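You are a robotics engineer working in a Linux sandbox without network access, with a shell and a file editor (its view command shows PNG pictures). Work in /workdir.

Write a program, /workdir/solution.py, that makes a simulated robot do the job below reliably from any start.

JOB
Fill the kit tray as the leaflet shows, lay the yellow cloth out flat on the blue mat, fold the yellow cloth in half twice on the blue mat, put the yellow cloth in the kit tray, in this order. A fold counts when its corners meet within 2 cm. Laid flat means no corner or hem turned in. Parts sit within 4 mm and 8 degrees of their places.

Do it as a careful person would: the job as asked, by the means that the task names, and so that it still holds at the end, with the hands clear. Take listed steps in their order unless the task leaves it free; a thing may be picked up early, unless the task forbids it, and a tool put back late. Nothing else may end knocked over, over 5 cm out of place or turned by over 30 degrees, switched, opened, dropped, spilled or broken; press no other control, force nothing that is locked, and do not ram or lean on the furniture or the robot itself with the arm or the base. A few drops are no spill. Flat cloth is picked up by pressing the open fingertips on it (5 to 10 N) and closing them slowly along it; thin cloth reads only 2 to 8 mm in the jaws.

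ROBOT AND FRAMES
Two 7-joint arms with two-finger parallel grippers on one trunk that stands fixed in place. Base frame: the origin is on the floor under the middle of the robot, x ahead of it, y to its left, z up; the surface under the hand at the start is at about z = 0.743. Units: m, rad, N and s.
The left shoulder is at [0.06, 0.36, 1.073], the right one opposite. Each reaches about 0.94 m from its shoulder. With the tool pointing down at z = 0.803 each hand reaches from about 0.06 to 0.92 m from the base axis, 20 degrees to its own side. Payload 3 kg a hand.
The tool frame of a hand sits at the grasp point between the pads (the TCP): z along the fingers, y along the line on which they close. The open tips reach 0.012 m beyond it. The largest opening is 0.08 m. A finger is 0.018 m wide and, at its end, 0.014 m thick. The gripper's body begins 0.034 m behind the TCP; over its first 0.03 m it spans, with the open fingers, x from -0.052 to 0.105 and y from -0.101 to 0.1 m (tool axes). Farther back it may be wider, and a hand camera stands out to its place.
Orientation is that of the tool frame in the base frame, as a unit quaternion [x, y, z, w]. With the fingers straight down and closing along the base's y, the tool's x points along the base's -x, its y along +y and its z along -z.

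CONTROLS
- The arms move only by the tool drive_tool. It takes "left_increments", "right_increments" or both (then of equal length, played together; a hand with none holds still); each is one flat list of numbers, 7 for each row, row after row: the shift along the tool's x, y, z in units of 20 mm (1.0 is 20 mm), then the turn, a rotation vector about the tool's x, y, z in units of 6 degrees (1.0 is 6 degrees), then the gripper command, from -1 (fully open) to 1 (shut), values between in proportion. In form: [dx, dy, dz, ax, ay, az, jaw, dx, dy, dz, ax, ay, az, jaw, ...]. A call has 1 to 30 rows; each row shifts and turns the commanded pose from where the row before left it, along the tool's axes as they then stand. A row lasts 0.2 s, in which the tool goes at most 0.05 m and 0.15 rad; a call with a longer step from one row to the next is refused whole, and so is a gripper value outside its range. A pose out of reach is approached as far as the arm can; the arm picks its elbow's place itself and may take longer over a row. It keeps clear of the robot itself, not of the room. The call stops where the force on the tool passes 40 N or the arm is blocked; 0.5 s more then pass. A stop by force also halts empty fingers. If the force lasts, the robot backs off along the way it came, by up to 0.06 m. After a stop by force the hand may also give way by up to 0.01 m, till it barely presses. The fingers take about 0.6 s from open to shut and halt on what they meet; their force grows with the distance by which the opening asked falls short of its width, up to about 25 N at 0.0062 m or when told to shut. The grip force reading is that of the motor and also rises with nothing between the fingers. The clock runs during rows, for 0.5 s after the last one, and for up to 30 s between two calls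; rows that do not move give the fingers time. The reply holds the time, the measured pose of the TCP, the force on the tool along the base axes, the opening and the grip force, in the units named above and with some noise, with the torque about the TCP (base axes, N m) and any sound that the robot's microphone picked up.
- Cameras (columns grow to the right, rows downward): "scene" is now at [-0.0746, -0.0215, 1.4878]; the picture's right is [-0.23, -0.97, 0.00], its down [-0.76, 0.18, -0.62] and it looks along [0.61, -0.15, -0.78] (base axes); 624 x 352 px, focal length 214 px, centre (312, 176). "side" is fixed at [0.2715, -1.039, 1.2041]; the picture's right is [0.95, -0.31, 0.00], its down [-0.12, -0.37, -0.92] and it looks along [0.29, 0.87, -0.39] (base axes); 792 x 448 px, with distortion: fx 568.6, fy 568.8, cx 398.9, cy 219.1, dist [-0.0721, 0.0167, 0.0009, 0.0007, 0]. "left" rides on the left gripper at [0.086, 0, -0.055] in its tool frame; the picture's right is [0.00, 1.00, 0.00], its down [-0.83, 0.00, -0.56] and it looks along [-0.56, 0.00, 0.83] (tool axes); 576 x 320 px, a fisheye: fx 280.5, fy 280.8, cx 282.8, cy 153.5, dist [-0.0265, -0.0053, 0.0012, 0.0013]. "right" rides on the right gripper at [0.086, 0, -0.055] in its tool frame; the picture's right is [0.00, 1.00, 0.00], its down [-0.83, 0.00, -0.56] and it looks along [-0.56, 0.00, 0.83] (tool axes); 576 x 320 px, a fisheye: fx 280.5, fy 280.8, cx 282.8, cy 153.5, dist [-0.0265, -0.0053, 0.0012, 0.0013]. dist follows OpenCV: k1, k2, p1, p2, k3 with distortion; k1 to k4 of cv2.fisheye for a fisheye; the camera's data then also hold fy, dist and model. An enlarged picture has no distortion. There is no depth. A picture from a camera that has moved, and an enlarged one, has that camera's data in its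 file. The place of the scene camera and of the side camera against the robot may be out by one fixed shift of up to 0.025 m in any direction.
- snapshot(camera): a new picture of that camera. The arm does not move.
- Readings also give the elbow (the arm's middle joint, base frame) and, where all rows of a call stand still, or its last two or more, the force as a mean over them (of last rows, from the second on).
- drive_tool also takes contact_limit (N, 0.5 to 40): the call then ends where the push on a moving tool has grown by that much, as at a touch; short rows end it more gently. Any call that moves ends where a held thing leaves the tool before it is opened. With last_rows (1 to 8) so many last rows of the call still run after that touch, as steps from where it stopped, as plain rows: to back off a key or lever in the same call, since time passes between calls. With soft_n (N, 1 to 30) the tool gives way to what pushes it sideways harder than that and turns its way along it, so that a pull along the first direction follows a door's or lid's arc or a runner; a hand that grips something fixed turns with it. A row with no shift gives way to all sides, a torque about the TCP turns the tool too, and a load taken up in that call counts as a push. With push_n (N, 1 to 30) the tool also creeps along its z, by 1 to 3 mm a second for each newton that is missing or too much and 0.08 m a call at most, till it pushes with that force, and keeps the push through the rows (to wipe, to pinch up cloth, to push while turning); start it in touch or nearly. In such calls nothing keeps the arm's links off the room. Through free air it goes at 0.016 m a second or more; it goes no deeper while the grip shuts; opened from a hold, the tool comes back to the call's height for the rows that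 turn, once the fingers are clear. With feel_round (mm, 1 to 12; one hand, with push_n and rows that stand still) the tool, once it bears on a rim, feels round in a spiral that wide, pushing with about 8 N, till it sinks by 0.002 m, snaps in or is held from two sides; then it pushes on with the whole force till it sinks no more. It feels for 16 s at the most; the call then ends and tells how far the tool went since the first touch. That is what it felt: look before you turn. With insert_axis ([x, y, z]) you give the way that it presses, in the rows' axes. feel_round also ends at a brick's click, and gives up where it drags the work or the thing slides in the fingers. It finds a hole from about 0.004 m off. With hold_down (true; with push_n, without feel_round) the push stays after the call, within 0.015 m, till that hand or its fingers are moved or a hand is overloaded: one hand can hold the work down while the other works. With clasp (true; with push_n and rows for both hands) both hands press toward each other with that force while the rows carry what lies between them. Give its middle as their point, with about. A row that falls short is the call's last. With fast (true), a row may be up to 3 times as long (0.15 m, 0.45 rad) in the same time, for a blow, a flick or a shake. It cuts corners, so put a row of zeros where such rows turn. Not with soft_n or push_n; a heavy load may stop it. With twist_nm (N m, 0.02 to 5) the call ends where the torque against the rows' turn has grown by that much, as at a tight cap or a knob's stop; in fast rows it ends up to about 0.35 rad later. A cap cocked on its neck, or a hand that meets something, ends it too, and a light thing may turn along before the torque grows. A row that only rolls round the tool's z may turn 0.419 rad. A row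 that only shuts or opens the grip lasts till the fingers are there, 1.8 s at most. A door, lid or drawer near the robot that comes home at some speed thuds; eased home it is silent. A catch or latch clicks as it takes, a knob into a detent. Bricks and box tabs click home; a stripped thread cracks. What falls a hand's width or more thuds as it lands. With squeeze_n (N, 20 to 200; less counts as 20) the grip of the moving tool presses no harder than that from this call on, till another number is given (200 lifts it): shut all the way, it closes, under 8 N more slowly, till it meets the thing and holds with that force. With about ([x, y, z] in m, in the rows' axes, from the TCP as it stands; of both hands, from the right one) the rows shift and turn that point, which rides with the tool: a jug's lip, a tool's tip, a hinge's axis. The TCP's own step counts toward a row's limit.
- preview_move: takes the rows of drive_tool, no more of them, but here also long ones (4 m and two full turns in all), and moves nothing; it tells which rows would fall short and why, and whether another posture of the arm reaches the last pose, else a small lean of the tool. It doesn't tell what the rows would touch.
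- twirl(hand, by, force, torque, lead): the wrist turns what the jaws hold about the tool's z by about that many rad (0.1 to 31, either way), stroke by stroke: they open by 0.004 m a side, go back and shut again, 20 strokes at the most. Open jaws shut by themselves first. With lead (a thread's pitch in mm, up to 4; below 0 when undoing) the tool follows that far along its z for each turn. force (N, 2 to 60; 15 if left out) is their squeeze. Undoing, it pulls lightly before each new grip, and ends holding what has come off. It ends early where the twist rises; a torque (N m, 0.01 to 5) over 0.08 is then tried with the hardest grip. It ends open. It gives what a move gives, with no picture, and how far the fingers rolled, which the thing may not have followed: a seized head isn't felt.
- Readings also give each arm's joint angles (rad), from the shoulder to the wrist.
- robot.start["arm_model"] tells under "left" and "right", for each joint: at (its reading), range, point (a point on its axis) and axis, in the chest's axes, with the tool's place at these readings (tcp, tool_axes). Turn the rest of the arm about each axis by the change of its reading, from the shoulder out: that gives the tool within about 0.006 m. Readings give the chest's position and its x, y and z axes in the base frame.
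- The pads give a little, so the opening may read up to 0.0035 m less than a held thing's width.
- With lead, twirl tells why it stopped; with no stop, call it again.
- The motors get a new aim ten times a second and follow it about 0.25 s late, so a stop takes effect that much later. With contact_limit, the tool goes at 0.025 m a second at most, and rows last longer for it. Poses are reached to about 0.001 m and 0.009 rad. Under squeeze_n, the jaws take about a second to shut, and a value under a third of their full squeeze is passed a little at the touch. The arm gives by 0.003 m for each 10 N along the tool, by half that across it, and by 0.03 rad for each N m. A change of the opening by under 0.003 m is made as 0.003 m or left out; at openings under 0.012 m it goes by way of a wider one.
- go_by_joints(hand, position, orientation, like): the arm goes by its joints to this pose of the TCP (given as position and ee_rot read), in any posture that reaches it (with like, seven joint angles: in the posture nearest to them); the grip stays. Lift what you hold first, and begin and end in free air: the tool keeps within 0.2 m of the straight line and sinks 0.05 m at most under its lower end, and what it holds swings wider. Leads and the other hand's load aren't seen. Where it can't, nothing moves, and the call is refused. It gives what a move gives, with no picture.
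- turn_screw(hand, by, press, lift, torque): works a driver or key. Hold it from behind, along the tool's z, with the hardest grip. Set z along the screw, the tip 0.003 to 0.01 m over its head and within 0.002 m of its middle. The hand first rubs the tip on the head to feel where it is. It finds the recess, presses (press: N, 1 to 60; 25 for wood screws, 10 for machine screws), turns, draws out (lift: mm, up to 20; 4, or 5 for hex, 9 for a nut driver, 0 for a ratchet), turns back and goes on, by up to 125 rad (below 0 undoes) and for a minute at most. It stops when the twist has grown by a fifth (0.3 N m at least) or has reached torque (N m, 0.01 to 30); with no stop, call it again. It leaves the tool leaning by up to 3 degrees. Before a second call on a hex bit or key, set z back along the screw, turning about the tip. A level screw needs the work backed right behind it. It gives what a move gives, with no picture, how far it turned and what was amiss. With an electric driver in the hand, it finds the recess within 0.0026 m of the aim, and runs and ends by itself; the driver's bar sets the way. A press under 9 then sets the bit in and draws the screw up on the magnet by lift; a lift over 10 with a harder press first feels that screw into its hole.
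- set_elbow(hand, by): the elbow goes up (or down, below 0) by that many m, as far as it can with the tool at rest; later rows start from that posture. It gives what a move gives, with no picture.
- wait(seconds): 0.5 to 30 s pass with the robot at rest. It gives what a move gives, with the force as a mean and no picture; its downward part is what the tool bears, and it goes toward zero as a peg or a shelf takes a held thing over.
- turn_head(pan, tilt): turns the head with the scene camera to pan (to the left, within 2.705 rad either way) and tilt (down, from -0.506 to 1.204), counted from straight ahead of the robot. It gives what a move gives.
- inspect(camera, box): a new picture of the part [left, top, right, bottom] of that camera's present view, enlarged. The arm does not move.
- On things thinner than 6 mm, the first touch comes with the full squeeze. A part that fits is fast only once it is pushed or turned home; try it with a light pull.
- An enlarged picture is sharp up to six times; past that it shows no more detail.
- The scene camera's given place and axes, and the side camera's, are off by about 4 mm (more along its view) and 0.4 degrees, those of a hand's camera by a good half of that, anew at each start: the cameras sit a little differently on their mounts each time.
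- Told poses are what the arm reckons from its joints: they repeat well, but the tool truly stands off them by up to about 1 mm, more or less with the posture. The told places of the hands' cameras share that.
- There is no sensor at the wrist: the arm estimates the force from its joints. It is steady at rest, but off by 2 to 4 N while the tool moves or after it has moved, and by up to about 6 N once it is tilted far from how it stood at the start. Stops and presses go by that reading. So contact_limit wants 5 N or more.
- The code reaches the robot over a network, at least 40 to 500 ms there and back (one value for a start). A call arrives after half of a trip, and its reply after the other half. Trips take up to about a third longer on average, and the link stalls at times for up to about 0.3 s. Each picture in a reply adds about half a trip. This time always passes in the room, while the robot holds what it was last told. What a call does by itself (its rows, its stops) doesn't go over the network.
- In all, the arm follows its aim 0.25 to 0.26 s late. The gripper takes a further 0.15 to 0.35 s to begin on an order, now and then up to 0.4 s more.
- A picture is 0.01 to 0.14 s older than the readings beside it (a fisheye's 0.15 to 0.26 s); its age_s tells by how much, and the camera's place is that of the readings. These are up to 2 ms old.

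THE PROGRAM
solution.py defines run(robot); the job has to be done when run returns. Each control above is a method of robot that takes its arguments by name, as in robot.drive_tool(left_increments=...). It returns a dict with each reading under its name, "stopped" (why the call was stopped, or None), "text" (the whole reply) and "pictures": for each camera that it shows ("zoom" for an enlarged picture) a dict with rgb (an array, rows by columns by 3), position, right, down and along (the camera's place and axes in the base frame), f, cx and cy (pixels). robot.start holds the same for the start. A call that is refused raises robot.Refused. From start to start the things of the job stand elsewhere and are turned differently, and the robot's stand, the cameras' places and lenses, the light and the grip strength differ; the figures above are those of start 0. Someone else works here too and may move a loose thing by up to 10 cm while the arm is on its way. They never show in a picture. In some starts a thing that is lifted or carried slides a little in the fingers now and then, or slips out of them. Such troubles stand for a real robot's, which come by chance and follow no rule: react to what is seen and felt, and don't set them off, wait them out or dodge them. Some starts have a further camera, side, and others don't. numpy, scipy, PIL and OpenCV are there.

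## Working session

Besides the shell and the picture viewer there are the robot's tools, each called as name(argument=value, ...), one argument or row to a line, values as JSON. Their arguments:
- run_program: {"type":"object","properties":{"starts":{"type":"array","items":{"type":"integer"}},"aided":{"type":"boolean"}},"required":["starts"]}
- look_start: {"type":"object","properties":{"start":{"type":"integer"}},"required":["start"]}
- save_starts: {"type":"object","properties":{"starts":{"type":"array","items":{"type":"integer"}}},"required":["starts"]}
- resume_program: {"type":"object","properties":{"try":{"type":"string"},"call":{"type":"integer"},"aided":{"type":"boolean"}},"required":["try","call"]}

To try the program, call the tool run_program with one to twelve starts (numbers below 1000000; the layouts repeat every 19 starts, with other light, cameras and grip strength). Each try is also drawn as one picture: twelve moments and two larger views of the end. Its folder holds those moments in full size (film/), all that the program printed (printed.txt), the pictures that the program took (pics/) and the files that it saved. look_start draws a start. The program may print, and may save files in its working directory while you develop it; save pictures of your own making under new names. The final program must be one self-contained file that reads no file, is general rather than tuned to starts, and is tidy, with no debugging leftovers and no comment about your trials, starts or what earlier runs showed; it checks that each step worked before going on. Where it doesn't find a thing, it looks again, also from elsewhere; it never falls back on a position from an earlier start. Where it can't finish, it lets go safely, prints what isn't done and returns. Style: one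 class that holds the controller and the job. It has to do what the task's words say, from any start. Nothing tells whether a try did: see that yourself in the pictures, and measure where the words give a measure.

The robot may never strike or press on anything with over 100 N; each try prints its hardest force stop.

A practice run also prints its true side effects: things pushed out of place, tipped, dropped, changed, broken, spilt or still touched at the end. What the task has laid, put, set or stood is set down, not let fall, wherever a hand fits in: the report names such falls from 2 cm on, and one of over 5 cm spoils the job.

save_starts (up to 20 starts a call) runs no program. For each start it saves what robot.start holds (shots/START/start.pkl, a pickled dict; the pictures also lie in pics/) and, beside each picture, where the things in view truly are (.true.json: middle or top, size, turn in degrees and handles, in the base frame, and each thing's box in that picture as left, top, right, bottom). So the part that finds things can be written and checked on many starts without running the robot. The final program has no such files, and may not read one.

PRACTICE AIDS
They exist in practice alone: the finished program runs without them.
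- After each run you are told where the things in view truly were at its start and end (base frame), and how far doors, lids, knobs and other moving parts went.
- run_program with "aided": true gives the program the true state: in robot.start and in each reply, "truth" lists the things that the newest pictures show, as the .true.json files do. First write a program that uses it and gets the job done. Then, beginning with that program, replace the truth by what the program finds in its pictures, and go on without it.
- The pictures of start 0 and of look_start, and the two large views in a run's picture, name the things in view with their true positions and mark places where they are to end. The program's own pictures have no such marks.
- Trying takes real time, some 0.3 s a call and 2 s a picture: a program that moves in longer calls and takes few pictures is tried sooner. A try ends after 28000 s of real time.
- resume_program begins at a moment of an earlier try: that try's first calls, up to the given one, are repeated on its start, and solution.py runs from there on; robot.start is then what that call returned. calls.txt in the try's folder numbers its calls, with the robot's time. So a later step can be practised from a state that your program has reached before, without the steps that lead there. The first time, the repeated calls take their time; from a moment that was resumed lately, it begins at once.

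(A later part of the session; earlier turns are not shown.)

View /workdir/dev/m.png

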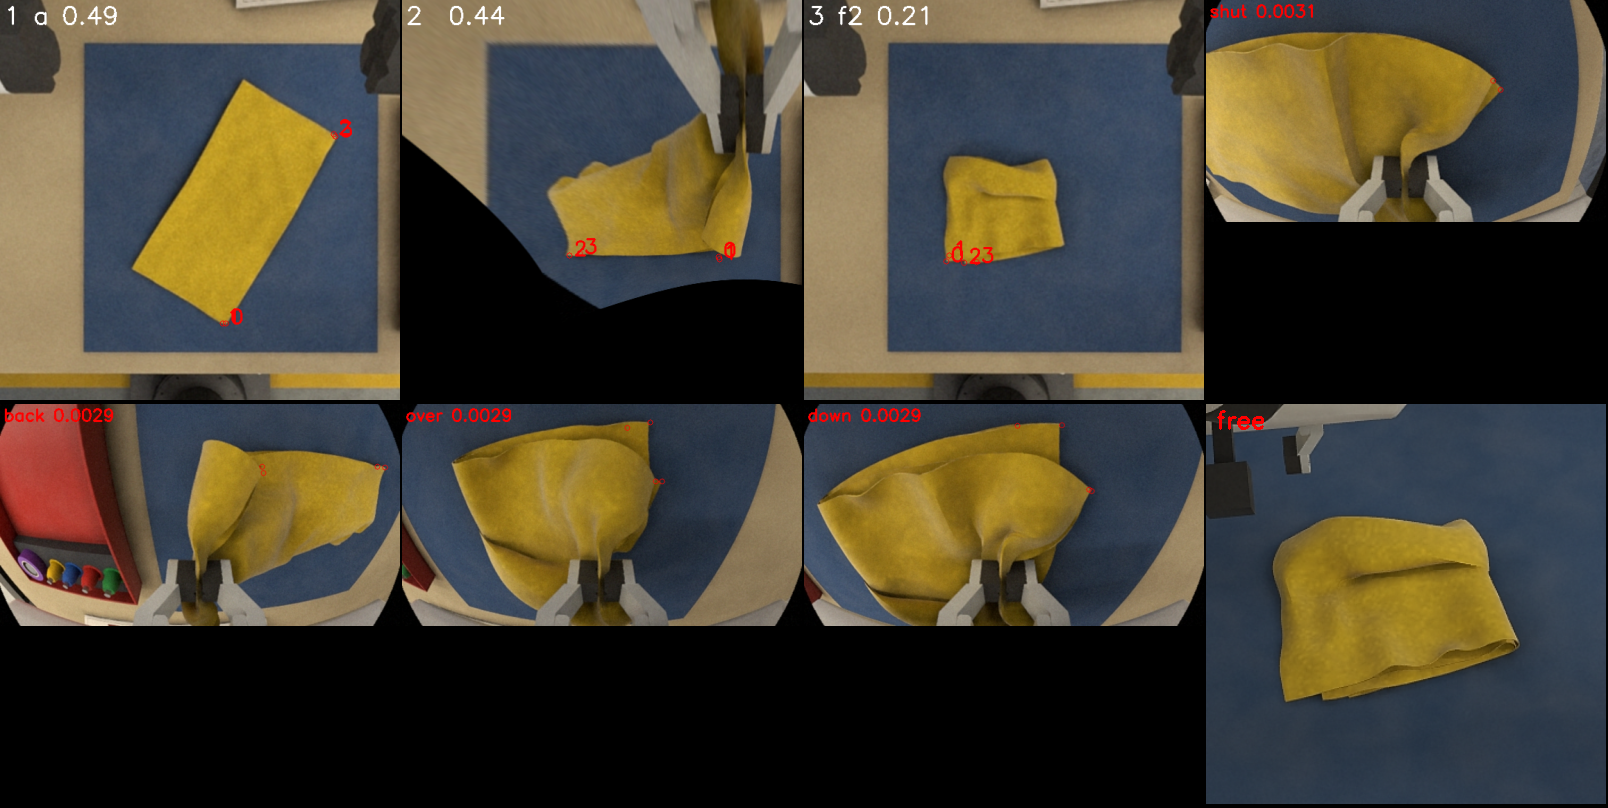

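```bash
cd /workdir; ls dev; wc -l dev/job.py dev/cloth.py dev/top.py; cat dev/cloth.py
```

```text
020_start0.png
020_start7.png
an1.py
base.py
chain.py
chook.py
chroma.py
cloth.py
cloth_old.py
cloth_old2.py
cloth_old3.py
cloth_old4.py
cloth_old5.py
crops.py
d1.py
d2.py
d3.py
d4.py
d5.py
e1.py
e10.py
e11.py
e12.py
e13.py
e14.py
e15.py
e16.py
e17.py
e18.py
e2.py
e3.py
e4.py
e5.py
e6.py
e7.py
e8.py
e9.py
ev.sh
fb.py
folds.py
foldsheet.py
fx.py
hook.py
job.py
job_old4.py
last.sh
layouts.txt
m.png
m1.png
m2.png
mk.sh
mkr.sh
mont.py
rack.py
res.sh
row.py
sheet.py
st.py
summ.py
t1.py
t2.py
t3.py
tile.py
tiles.py
top.py
unf.py
vs.py
vw.sh
z.py
zoomv.py
  637 dev/job.py
  513 dev/cloth.py
   41 dev/top.py
 1191 total

    # ------------------------------------------------------------------ seeing the cloth

    def outline(self, picture, centre):
        """The cloth's outline as points 2 mm apart, anticlockwise; None where no cloth is seen."""
        grid = self.grid(centre, 0.38, 0.001)
        mask = np.uint8(self.plan(picture, grid, CLOTH_TOP, self.tint(picture['rgb'], 'yellow')) > 0.5)
        mask = cv2.morphologyEx(cv2.morphologyEx(mask, cv2.MORPH_CLOSE, np.ones((3, 3))), cv2.MORPH_OPEN, np.ones((3, 3)))
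        contours = cv2.findContours(mask, cv2.RETR_EXTERNAL, cv2.CHAIN_APPROX_NONE)[0]
        cells = max(contours, key=cv2.contourArea)[:, 0] if contours else None
        if cells is None or cv2.contourArea(cells) < 3000:
            return None
        points = grid[cells[:, 1], cells[:, 0]]
        points = sum(np.roll(points, k, axis=0) for k in range(-2, 3)) / 5
        points = np.vstack([points, points[:1]])
        run = np.r_[0, np.cumsum(np.linalg.norm(np.diff(points, axis=0), axis=1))]
        points = np.stack([np.interp(np.arange(0, run[-1], 0.002), run, column) for column in points.T], 1)
        return points if cv2.contourArea(np.float32(points), True) > 0 else points[::-1]

    def see_cloth(self, hand='right', offset=(0.0, 0.02)):
        spot = self.mat + offset
        return self.outline(self.overview(hand, spot, CLOTH_BOX, 0.52), spot)

    def bend(self, outline, span=12):
        """For each point of the outline: the way into the cloth, and how sharply it turns outward there."""
        ahead, back = (self.unit(np.roll(outline, k, axis=0) - outline) for k in (-span, span))
        inward = self.unit(ahead - back) @ np.array([[0, 1], [-1, 0]])
        return inward, np.sum(inward * ahead, axis=1)

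    def tip(self, outline, standing_out):
        """The index of the outline's point that best joins standing out with being sharp."""
        return int(np.argmax(standing_out + 0.04 * self.bend(outline)[1]))

    def corners(self, outline, turn=0):
        """The indices of the points that stand out most to the near right, far right, far left and near left."""
        turn = self.nearest(cv2.minAreaRect(np.float32(outline))[2], turn, 90)
        return [int(np.argmax(outline @ self.heading(turn + angle))) for angle in (-135, -45, 45, 135)]

    def square(self, outline, turn=0):
        """Where the edges meet at the four corners, and by how much the cloth falls short of each."""
        points, missing = [], []
        for i in self.corners(outline, turn):
            lines = [cv2.fitLine(np.float32(np.roll(outline, -i, axis=0)[part]), cv2.DIST_L1, 0, 1e-5, 1e-3).ravel()
                     for part in (np.s_[18:48], np.s_[-48:-18])]
            ways = np.stack([lines[0][:2], -lines[1][:2]], 1)
            if abs(np.linalg.det(ways)) < 0.5:
                points.append(outline[i])
                missing.append(0.03)
                continue
            point = lines[0][2:] + lines[0][:2] * np.linalg.solve(ways, lines[1][2:] - lines[0][2:])[0]
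            out = self.unit(point - outline.mean(axis=0))
            points.append(point)
            missing.append(point @ out - (outline @ out).max())
        return np.array(points), np.array(missing)

    @staticmethod
    def sides(points):
        """The lengths of the right, far, left and near side."""
        return np.linalg.norm(np.roll(points, -1, axis=0) - points, axis=1)

    @staticmethod
    def share(outline):
        """The outline's area as a share of the flat cloth's."""
        return cv2.contourArea(np.float32(outline)) / SIDE ** 2

    def find_cloth(self, expected=None):
        """The outline, seen from above where it is expected, or else from above the mat and the rest of the table."""
        offsets = [(0, 0.02), (0.08, 0.3), (-0.1, 0.3), (0, -0.3), (0.1, 0.45)]
        for offset in offsets if expected is None else [expected - self.mat, *offsets]:
            for _ in range(2):
                hand = 'left' if offset[1] > 0.17 else 'right'
                self.use(hand)
                outline = self.see_cloth(hand, offset)
                if outline is None:
                    break
                middle = outline.mean(axis=0) - self.mat
                if np.abs(middle - offset).max() < 0.13:
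                    return outline
                offset = np.clip(middle, [-0.15, -0.35], [0.12, 0.45])
        raise LookupError('the cloth is not to be seen')

    # ------------------------------------------------------------------ handling the cloth

    @staticmethod
    def farthest(hand, y, z):
        """The greatest x that the hand reaches with its fingers down."""
        radius = np.sqrt(0.719 ** 2 - (z - 0.863) ** 2) + 0.07
        return SHOULDER[hand][0] + np.sqrt(max(radius ** 2 - (y - SHOULDER[hand][1]) ** 2, 0))

    def clear(self, hand, spots):
        """For each spot, whether the hand can pinch there: within its reach, on the table and off the tray."""
        return ((np.linalg.norm(spots - SHOULDER[hand], axis=-1) < 0.78) & (spots[..., 0] > self.mat[0] - 0.215)
                & ((np.abs(spots - self.tray) - np.array(TRAY_SIDES) / 2).max(axis=-1) > 0.06))

    def holds_cloth(self, *hands):
        return all(self.opening[hand] == 0 and 0.0008 < self.width(hand) < 0.014 for hand in hands)

    def pair(self, middle, apart, z, direction=90):
        """A leg for both hands side by side; direction is the way from the right one to the left one."""
        half = self.heading(direction) * apart / 2
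        reversed_ = self.heading(self.aim['right'][1][0]) @ (self.aim['left'][0] - self.aim['right'][0])[:2] < 0
        return {'left': dict(at=[*middle + half, z], yaw=direction - 180, roll=0),
                'right': dict(at=[*middle - half, z], yaw=direction - 180 * reversed_, roll=0)}

    def across(self, right, left, *jaws):
        """Grips for both hands at these spots, with the jaws closing across the line between them."""
        direction = self.nearest(self.angle(left - right), 90, 360)
        return {'left': (left, direction - 180, jaws[-1]), 'right': (right, direction - 180 * (direction > 150), jaws[0])}

    def apart(self):
        return float(np.linalg.norm(self.aim['left'][0] - self.aim['right'][0]))

    def touch(self, grips, high=(0, 0)):
        """Brings the fingertips down to just above the cloth.

        grips gives each hand its spot, yaw and opening; the hands roll by as many degrees as high is long,
        lifting the finger that stands toward it.
        """
        def leg(rise, least=0.0):
            return {hand: dict(at=[*spot + max(least - half, 0) * self.unit(spot - middle),
                                   TOUCH - MAT + self.floor(spot) + rise],
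                               yaw=yaw, pitch=0, roll=self.heading(yaw + 90) @ high, jaws=jaws)
                    for hand, (spot, yaw, jaws) in grips.items()}

        spots = np.array([grip[0] for grip in grips.values()])
        middle, half = spots.mean(axis=0), np.linalg.norm(spots[0] - spots[-1]) / 2
        for hand, wish in leg(0.15, 0.15).items():
            if abs(self.state[hand + '_joint angles'][2]) > 0.65:
                self.travel(hand, wish)
        return self.move({hand: self.raised(hand, 0.84) for hand in grips}, leg(0.13, 0.15), leg(0.04),
                         dict(leg(0.012), step=0.015), dict(leg(0.0025), step=0.004), step=0.05)

    def secure(self, hands, thickest):
        """Eases and shuts jaws again that have jammed on the cloth, and tells whether all the hands hold it."""
        for _ in range(2):
            jammed = [hand for hand in hands if self.width(hand) > thickest]
            if jammed:
                print('jam', [self.width(hand) for hand in hands])
                self.move({hand: self.raised(hand, TOUCH + 0.002) for hand in jammed})
                self.move({hand: dict(jaws=self.width(hand) + 0.004) for hand in jammed})
                self.move({hand: dict(jaws=0.0) for hand in jammed})
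        return self.holds_cloth(*hands)

    def gather(self, hands, force=9):
        """Presses the open fingertips on the cloth and closes them slowly along it."""
        self.move({**{hand: {} for hand in hands}, 'rows': 5},
                  {**{hand: dict(jaws=0.0) for hand in hands}, 'rows': 5}, rest=5, push_n=force)

    def pinch(self, grips):
        """Pinches up a ridge of cloth with each hand and lifts it a little."""
        if not self.touch(grips):
            return False
        self.gather(grips)
        self.secure(grips, 0.006)
        self.move({hand: self.raised(hand, TOUCH + 0.03) for hand in grips}, step=0.015)
        return self.holds_cloth(*grips)

    def bite(self, grips, inward, force=8, tilt=1.2):
        """Holds the cloth down with one finger at each spot and pushes its edge up against that one with the other."""
        def leg(rows, behind, opening):
            return {**{hand: dict(at=[*spot - behind * jaws * inward, self.aim[hand][0][2]], jaws=opening * jaws)
                       for hand, (spot, _, jaws) in grips.items()}, 'rows': rows}

        if not self.touch({hand: (spot - inward * jaws / 2, yaw, jaws) for hand, (spot, yaw, jaws) in grips.items()},
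                          tilt * inward):
            return False
        n = round(grips['right'][2] / 0.009)
        self.move(leg(5, 0.5, 1), leg(2, 0.5, 1 - 2 / n), leg(n - 2, 0.05 + 0.9 / n, 0), leg(2, 0.05, 0),
                  rest=5, push_n=force)
        return True

    def land(self, hands, forward, layers, jaws=0.05):
        """Opens the jaws and strokes the upright edge forward and down with the rear finger of each hand."""
        spots = {hand: self.aim[hand][0][:2] for hand in hands}

        def leg(ahead, rise, **opening):
            return {hand: dict(at=[*spot + ahead * forward, TOUCH + layers * LAYER + rise], **opening)
                    for hand, spot in spots.items()}

        self.move(leg(0, 0.003), dict(leg(0, 0.003, jaws=jaws), rows=1), dict(leg(0, 0.003), rows=3), leg(0.005, 0),
                  *[leg(jaws / 2 + ahead, rise) for ahead, rise in STROKE], step=0.005)
        self.move({**{hand: {} for hand in spots}, 'rows': 6}, push_n=5)
        self.move({hand: self.raised(hand, 0.9) for hand in spots}, step=0.03)

    def pinch_edge(self, hand, outline, i, inset, yaw=None):
        """Pinches the cloth at a point of its outline; where that takes nothing, farther in."""
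        inward = self.bend(outline)[0][i]
        yaw = self.nearest(self.angle(inward) + 90, EASY_YAW[hand] if yaw is None else yaw)
        return any(self.pinch({hand: (outline[i] + (inset + deeper) * inward, yaw, PLEAT + deeper)})
                   for deeper in (0, 0.016, 0.03))

    def release(self, *hands, jaws=0.04):
        self.move({hand: dict(jaws=jaws) for hand in hands}, rest=1)
        self.move({hand: self.raised(hand, 0.85) for hand in hands}, step=0.025)

    def put_down(self):
        """Lowers what the hands hold onto the mat, opens them and takes them apart."""
        holding = [hand for hand in HANDS if self.holds_cloth(hand)]
        if len(holding) == 1 and self.aim[holding[0]][0][2] > 0.83:
            self.use(holding[0])
            self.move({holding[0]: dict(at=[*self.mat + [-0.03, -0.02], 0.95])},
                      {holding[0]: dict(at=[*self.mat + [-0.03, 0.13], 0.82])})
        low = {hand: dict(at=[*self.aim[hand][0][:2], 0.775]) for hand in holding if self.aim[hand][0][2] > 0.776}
        if low:
            self.move(low, step=0.02, contact_limit=12)
        if holding or min(self.aim[hand][0][2] for hand in HANDS) < 0.84:
            self.release(*HANDS)
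        self.part()

    def part(self):
        """Takes hands that stand close together up and away from each other."""
        for _ in range(3):
            if self.apart() > 0.25:
                return
            away = 0.07 * self.unit(self.aim['left'][0] - self.aim['right'][0])
            if self.move({hand: self.raised(hand, 0.83) for hand in HANDS},
                         {hand: dict(at=np.add(self.raised(hand, 0.87)['at'], sign * away), pitch=0)
                          for hand, sign in zip(HANDS, (1, -1))}, step=0.05):
                return
            for hand, side in zip(HANDS, (1, -1)):
                self.call('set_elbow', hand=hand, by=0.3)
                self.move({hand: dict(at=self.aim[hand][0] + [0, 0.04 * side, 0.01])})

    def swing(self, legs):
        """Swings the hanging cloth out behind the hands and lays it down after them, so that nothing tucks under."""
        if not self.move(legs[0], step=0.05, rest=3):
            return False
        self.move(*[dict(leg, rows=1) for leg in legs[1:]], fast=True)
        for hand in legs[0]:
            if abs(self.state[hand + '_joint angles'][2]) > 0.8:
                self.call('set_elbow', hand=hand, by=0.3)
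        return self.holds_cloth(*legs[0])

    def trail(self):
        """Lets the cloth hang from the left hand and lays it out at full length, to the left."""
        self.use('left')
        y = max(self.mat[1] - 0.15, -0.17)
        x = np.clip(self.mat[0] - 0.03, 0.46, self.farthest('left', y, TOUCH + TRAIL[0][1]))
        self.move({'left': self.raised('left', 0.95)}, step=0.05)
        return self.swing([{'left': dict(at=[x, y + along, TOUCH + rise], yaw=-90)} for along, rise in TRAIL])

    def lay(self, end, apart, length, direction=90, way=1):
        """Lays down what hangs by this length between the hands, so that they arrive at the end."""
        forward = way * self.heading(direction - 90)
        return self.swing([self.pair(end - back * length * forward, apart, TOUCH + max(rise * length, 0.009), direction)
                           for back, rise in SWING])

    def spread(self, end, widest, length=0.29, way=1):
        """Lets the cloth hang between both hands, as taut as it gets up to the widest, and lays it down along x."""
        top = TOUCH + length
        far = min(self.farthest('left', end[1] + widest / 2, top), self.farthest('right', end[1] - widest / 2, top))
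        end = np.array([min(end[0], far + 0.03 if way > 0 else far - length), end[1]])
        start, apart = end - [way * SWING[0][0] * length, 0], min(self.apart(), widest)
        if not self.move({hand: self.raised(hand, 0.9) for hand in HANDS}, self.pair(start, apart, top)):
            return False
        taut = not self.move(self.pair(start, widest, top), step=0.003, rest=1, contact_limit=5)
< truncated lines 332-337 >
...f, outline):
        """Brings the cloth from the tray, or from beside it, to the middle of the mat."""
        spots = np.vstack([outline[::5] + share * (outline.mean(axis=0) - outline[::5]) for share in (0.25, 0.6, 0.9)])
        in_tray = np.abs(spots - self.tray - [CLOTH_PLACE, 0]).max(axis=1) < 0.055
        spots = spots[in_tray | self.clear('right', spots)]
        if not len(spots):
            raise LookupError('the cloth lies where no hand can pinch it')
        self.use('right')
        if self.pinch({'right': (spots[np.argmax(spots[:, 1])], 0, PLEAT)}):
            self.move({'right': self.raised('right', 1.12)}, step=0.03)
            self.move({'right': dict(at=[*self.mat + [-0.07, -0.05], 1.12])}, step=0.03)

    def far_tip(self, outline):
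        """The index of the tip that lies farthest from the left hand, and each point's distance from that hand."""
        held = self.position('left')[:2]
        reach = np.linalg.norm(outline - held, axis=1)
        return self.tip(outline, reach * (outline[:, 1] < held[1])), reach

    def take_corner(self, outline):
        """Hangs the cloth by one tip after the other till its length shows that the left hand has a corner."""
        askew = sum(np.abs(self.bend(outline, span)[1] - np.sqrt(0.5)) for span in (4, 12, 40))
        i = int(np.argmax(np.linalg.norm(outline - outline.mean(axis=0), axis=1) - askew + 9 * self.clear('left', outline)))
        for needed in (0.31, 0.305, 0.3, 0.29, 0.27):
            if not self.holds_cloth('left'):
                self.use('left')
                if not self.pinch_edge('left', outline, i, 0.027):
                    return None
            if not self.trail():
                return None
            outline = self.see_cloth(offset=(self.position('left')[0], 0.06) - self.mat)
            i, reach = self.far_tip(outline)
            print('length', reach[i])
            if reach[i] > needed:
                return outline
            self.release('left')
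        return None

    def unfold(self, outline):
        """Stretches the cloth from corner to corner, so that a third corner shows, and spreads it by that one."""
        outline = self.take_corner(outline)
        if outline is None:
            return False
        i, reach = self.far_tip(outline)
        j = max((i + 45) % len(outline), (i - 45) % len(outline), key=lambda j: reach[j])
        if not (self.pinch_edge('right', outline, j, 0.016) and self.spread(
                np.maximum(self.mat + [-0.1, 0.06], [0.42, -1]), min(self.apart() + 0.05, 0.35), 0.26, -1)):
            return False
        self.release('right')
        outline = self.see_cloth(offset=(-0.04, 0.0))
        i, held = self.tip(outline, outline[:, 0]), self.position('left')[:2]
        j = min((i + 20) % len(outline), (i - 20) % len(outline), key=lambda j: np.linalg.norm(outline[j] - held))
        direction = self.nearest(self.angle(held - outline[j]), 90, 360)
        if np.linalg.norm(held - outline[j]) < 0.14 or not 40 < direction < 180:
            return False
        self.move({'left': dict(yaw=min(direction, 155) - 180)})
        return (self.pinch_edge('right', outline, j, 0.016, min(direction, 155))
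                and self.lay_out(min(self.apart() + 0.04, 0.24), 0.02))

    def lay_out(self, widest, aside=0.0):
        """Spreads the cloth on the mat by the hem that the hands hold, and strokes that hem flat."""
        end = self.mat + [np.interp(self.mat[0], [0.46, 0.66], [0.14, 0.08]), aside]
        if not self.spread(end, widest):
            return False
        self.land(HANDS, self.heading(0), 1)
        return True

    def hem_grips(self, outline, side):
        """Grips a little way in from the ends of the right (0), left (2) or near (3) side, and the way into the cloth."""
        ends = np.roll(self.corners(outline), -side)[:2]
        inward = self.heading(self.angle(outline[ends[1]] - outline[ends[0]]) + 90)
        spots = [outline[(i + way * 12) % len(outline)] + BITE * inward for i, way in zip(ends, (1, -1))]
        return self.across(*spots[::1 if side == 2 else -1], BITE + 0.013), inward

    def best_hem(self, outline):
        """The side that is most like a whole hem with both its corners, and within reach; None if there is none."""
        scores = {}
        for side, bonus in ((3, 0.015), (0, 0.005), (2, -0.01)):
            first, last = np.roll(self.corners(outline), -side)[:2]
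            edge = np.roll(outline, -first, axis=0)[:(last - first) % len(outline) + 1] - outline[first]
            length, bow = np.linalg.norm(edge[-1]), np.abs(edge @ self.heading(self.angle(edge[-1]) + 90)).max()
            grips = self.hem_grips(outline, side)[0]
            if (0.22 < length < 0.33 and bow < 0.035 and 45 < grips['left'][1] + 180 < 200
                    and all(self.clear(hand, grip[0]) for hand, grip in grips.items())):
                scores[side] = min(length, 0.28) - 0.5 * bow + bonus
        print('hems', {k: round(v, 3) for k, v in scores.items()})
        return max(scores, key=scores.get) if scores and self.share(outline) > 0.57 else None

    def turn_over(self, outline, side):
        """Lifts the cloth by a hem and spreads it again."""
        return (self.bite(*self.hem_grips(outline, side)) and self.secure(HANDS, 0.0046)
                and self.lay_out(min(self.apart() + 0.015, 0.25)))

    def unroll(self, outline, k):
        """Pushes a corner that lies turned in on top up and over with a fingertip, and presses it down."""
        points, missing = self.square(outline)
        out, flap = self.unit(points[k] - points.mean(axis=0)), max(missing[k], 0.022)
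        hand = HANDS[k < 2]
        self.use(hand)
        yaw = self.nearest(self.angle(out), EASY_YAW[hand])
        if self.touch({hand: (points[k] - (2 * flap + 0.03) * out, yaw, 0.0)}):
            self.move(*[{hand: dict(at=[*points[k] - (inside * flap + 0.009) * out, TOUCH + rise * flap])}
                        for inside, rise in UNROLL], step=0.004)
            self.move({hand: {}, 'rows': 5}, push_n=6)
        self.move({hand: self.raised(hand, 0.83)})

    def smooth(self, outline, side):
        """Presses on the two far or near corners and draws them outward and apart."""
        right, left = self.square(outline)[0][[1, 2] if side > 0 else [0, 3]]
        direction, inset = self.angle(left - right), 0.02
        along, out = self.heading(direction), self.heading(direction - 90 * side)
        if self.touch(self.across(right + inset * (along - out), left - inset * (along + out), 0.0)):
            middle, z, wide = (left + right) / 2, self.aim['left'][0][2], SIDE - inset - 0.004
            self.move({'left': {}, 'right': {}, 'rows': 5}, self.pair(middle, (self.apart() + wide) / 2, z, direction),
                      self.pair(middle, wide, z, direction), step=0.005, push_n=6)
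        self.move({hand: self.raised(hand, 0.83) for hand in HANDS})

    def on_mat(self, outline):
        return bool(np.all(np.abs(outline - self.mat) < np.array(MAT_SIDES) / 2))

    def flatness(self, outline):
        """The least of the cloth's sides and diagonals, as a share of what it should be; 0 if a part is turned in."""
        points = outline[self.corners(outline)]
        missing = self.square(outline)[1]
        diagonals = np.linalg.norm(points[:2] - points[2:], axis=1)
        print('missing', np.round(missing * 1000), 'sides', np.round(self.sides(points) * 1000), np.round(diagonals * 1000))
        if not self.on_mat(outline) or self.share(outline) < 0.89 or missing.max() >= 0.01:
            return 0.0
        return min(self.sides(points).min(), diagonals.min() / np.sqrt(2)) / SIDE

    def lay_flat(self):
        """Works on the cloth till it lies flat on the mat, and gives its outline."""
        tried, turns = set(), 0
        for _ in range(60):
            outline = self.find_cloth()
            flatness, (points, missing) = self.flatness(outline), self.square(outline)
            nearly = self.on_mat(outline) and self.share(outline) > 0.85 and self.sides(points).min() > 0.266
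            to_do = [('corner', k) for k in range(4) if missing[k] >= 0.01]
            if len([k for _, k in to_do if k in (1, 2)]) == 0:
                to_do += [('hem', -1), ('hem', 1)]
            to_do = [step for step in to_do if nearly and step not in tried]
            if flatness > (0.945 if to_do else 0.92):
                return outline
            if to_do:
                tried.add(to_do[0])
                (self.unroll if to_do[0][0] == 'corner' else self.smooth)(outline, to_do[0][1])
                continue
            tried.clear()
            side = self.best_hem(outline)
            if side is not None and turns < (6 if nearly else 3):
                turns += 1
                self.turn_over(outline, side)
            elif self.clear('left', outline).mean() > 0.25:
                turns = 0
                self.unfold(outline)
            else:
                self.fetch(outline)
            self.put_down()
        raise LookupError('the cloth could not be laid flat')

    # ------------------------------------------------------------------ folding and stowing

    def is_folded(self, outline, folds):
        """Whether the outline is that of the cloth after so many folds with corners that meet."""
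        width, length = sorted(cv2.minAreaRect(np.float32(outline))[1])
        full = self.share(outline) * SIDE ** 2 / (width * length)
        print('folded', folds, round(width, 4), round(length, 4), round(full, 3), np.round(self.square(outline, STRIP_TURN)[1] * 1000), np.round(self.sides(self.square(outline, STRIP_TURN)[0]) * 1000))
        return 0.135 < width < 0.162 and full > 0.88 and (0.275 < length < 0.312 if folds == 1 else length < 0.165)

    def drape(self, hands, end, forward, turn, path=DRAPE):
        """Lifts the cloth by its fold till it hangs free, turns it, and draws it down so that it trails behind."""
        start = {hand: (self.aim[hand][0][:2], self.aim[hand][1][0]) for hand in hands}
        middle = np.mean([spot for spot, _ in start.values()], axis=0)

        def leg(place, rise, share=1.0):
            return {hand: dict(at=[*place + np.linalg.norm(spot - middle) * self.heading(
                self.angle(spot - middle) + share * turn), TOUCH + rise], yaw=yaw + share * turn, roll=0)
                for hand, (spot, yaw) in start.items()}

        first, top = end - path[0][0] * forward, path[0][1]
        self.move(*[leg(middle + share * (first - middle), top, share) for share in np.linspace(0, 1, 4)], step=0.03, rest=2)
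        self.debug('up')
        if self.holds_cloth(*hands):
            self.move(*[leg(end - back * forward, rise) for back, rise in path[1:]])
            self.debug('down')
        return self.holds_cloth(*hands)

    def first_fold(self, outline):
        """Pinches the flat cloth along its middle line with both hands, so that its halves come to hang face to face."""
        near_right, far_right, far_left, near_left = self.square(outline)[0]
        right, left = (near_right + far_right) / 2, (near_left + far_left) / 2
        along, forward = self.unit(left - right), self.heading(STRIP_TURN + 90)
        if self.pinch(self.across(right + 0.03 * along, left - 0.03 * along, PLEAT)):
            end = np.array([np.clip(self.mat[0], 0.49, 0.62), self.mat[1]]) + 0.05 * forward
            if self.drape(HANDS, end, forward, STRIP_TURN + 180 - self.angle(along)):
                self.land(HANDS, forward, 2)

    def second_fold(self, outline):
        """Does the same across the strip. The closed side is lifted first, so that the lower layer rises too."""
        near_right, far_right, far_left, near_left = self.square(outline, STRIP_TURN)[0]
        right, left = (near_right + far_right) / 2, (near_left + far_left) / 2
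        along = self.heading(self.angle(far_right + far_left - near_right - near_left) + 90)
        left = (right + left) / 2 + (np.linalg.norm(left - right) / 2 - 0.016) * along
        right = left - 0.112 * along
        if not self.touch(self.across(right, left, 0.035, 0.042)):
            return
        self.move({'right': self.raised('right', TOUCH + 0.014)})
        self.gather(['left'], 10)
        self.move({'left': self.raised('left', TOUCH + 0.025)}, step=0.015)
        self.move({'right': dict(at=[*right, TOUCH + 0.0025])}, step=0.004)
        self.gather(['right'])
        end = np.array([np.clip(self.mat[0] + 0.03, 0.53, 0.62), max(self.mat[1], -0.14)])
        if self.secure(HANDS, 0.006) and self.drape(HANDS, end, self.heading(STRIP_TURN), STRIP_TURN + 90 - self.angle(along)):
            self.move({hand: dict(at=[*self.aim[hand][0][:2], TOUCH + 0.004]) for hand in HANDS})
            self.release(*HANDS, jaws=0.02)

    def stow(self, outline):
        """Pushes the folded cloth's spine up to an arch, grips that and draws it over the rim into the tray."""
        self.find_tray()
        near_right, far_right, far_left, near_left = self.square(outline, STRIP_TURN)[0]
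        ahead = self.angle(far_left - far_right) - 90
        inward, forward = -self.heading(ahead), self.heading(self.tray_turn - 90)
        if not self.bite({'right': ((far_right + far_left) / 2 + SIDE / 4 * inward, ahead + 90, 0.08)}, inward, 14, -2):
            return
        self.move({'right': dict(self.raised('right', TOUCH + 0.008), roll=0)}, step=0.004, rest=1)
        end = self.tray + CLOTH_PLACE * self.heading(self.tray_turn) - 0.002 * forward
        if self.width('right') > 0.0027 and self.drape(['right'], end, forward, self.tray_turn - 90 - ahead, OVER_RIM):
            self.land(['right'], forward, 4)
        elif self.aim['right'][0][2] < TOUCH + 0.01:
            self.land(['right'], -inward, 4)

    def in_tray(self, outline):
        offsets = (outline - self.tray) @ np.stack([self.heading(self.tray_turn), self.heading(self.tray_turn + 90)], 1)
        return bool(np.all(np.abs(offsets - [CLOTH_PLACE, 0]) < 0.108))

    def fold_and_stow(self, outline):
        """Takes the flat cloth through both folds into the tray; a step that left it as it was is tried again."""
        steps, done = (self.first_fold, self.second_fold, self.stow), 0
        for _ in range(6):
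            steps[done](outline)
            self.put_down()
            outline = self.find_cloth(self.tray + [CLOTH_PLACE, 0] if done == 2 else None)
            if done == 2 and self.in_tray(outline):
                return self.is_folded(outline, 3)
            if self.on_mat(outline) and done < 2 and self.is_folded(outline, done + 1):
                done += 1
            elif not (done and self.on_mat(outline) and self.is_folded(outline, done)):
                break
        return False

    def pack_cloth(self):
        if not any(self.fold_and_stow(self.lay_flat()) for _ in range(8)):
            raise LookupError('the cloth did not stay folded')
```

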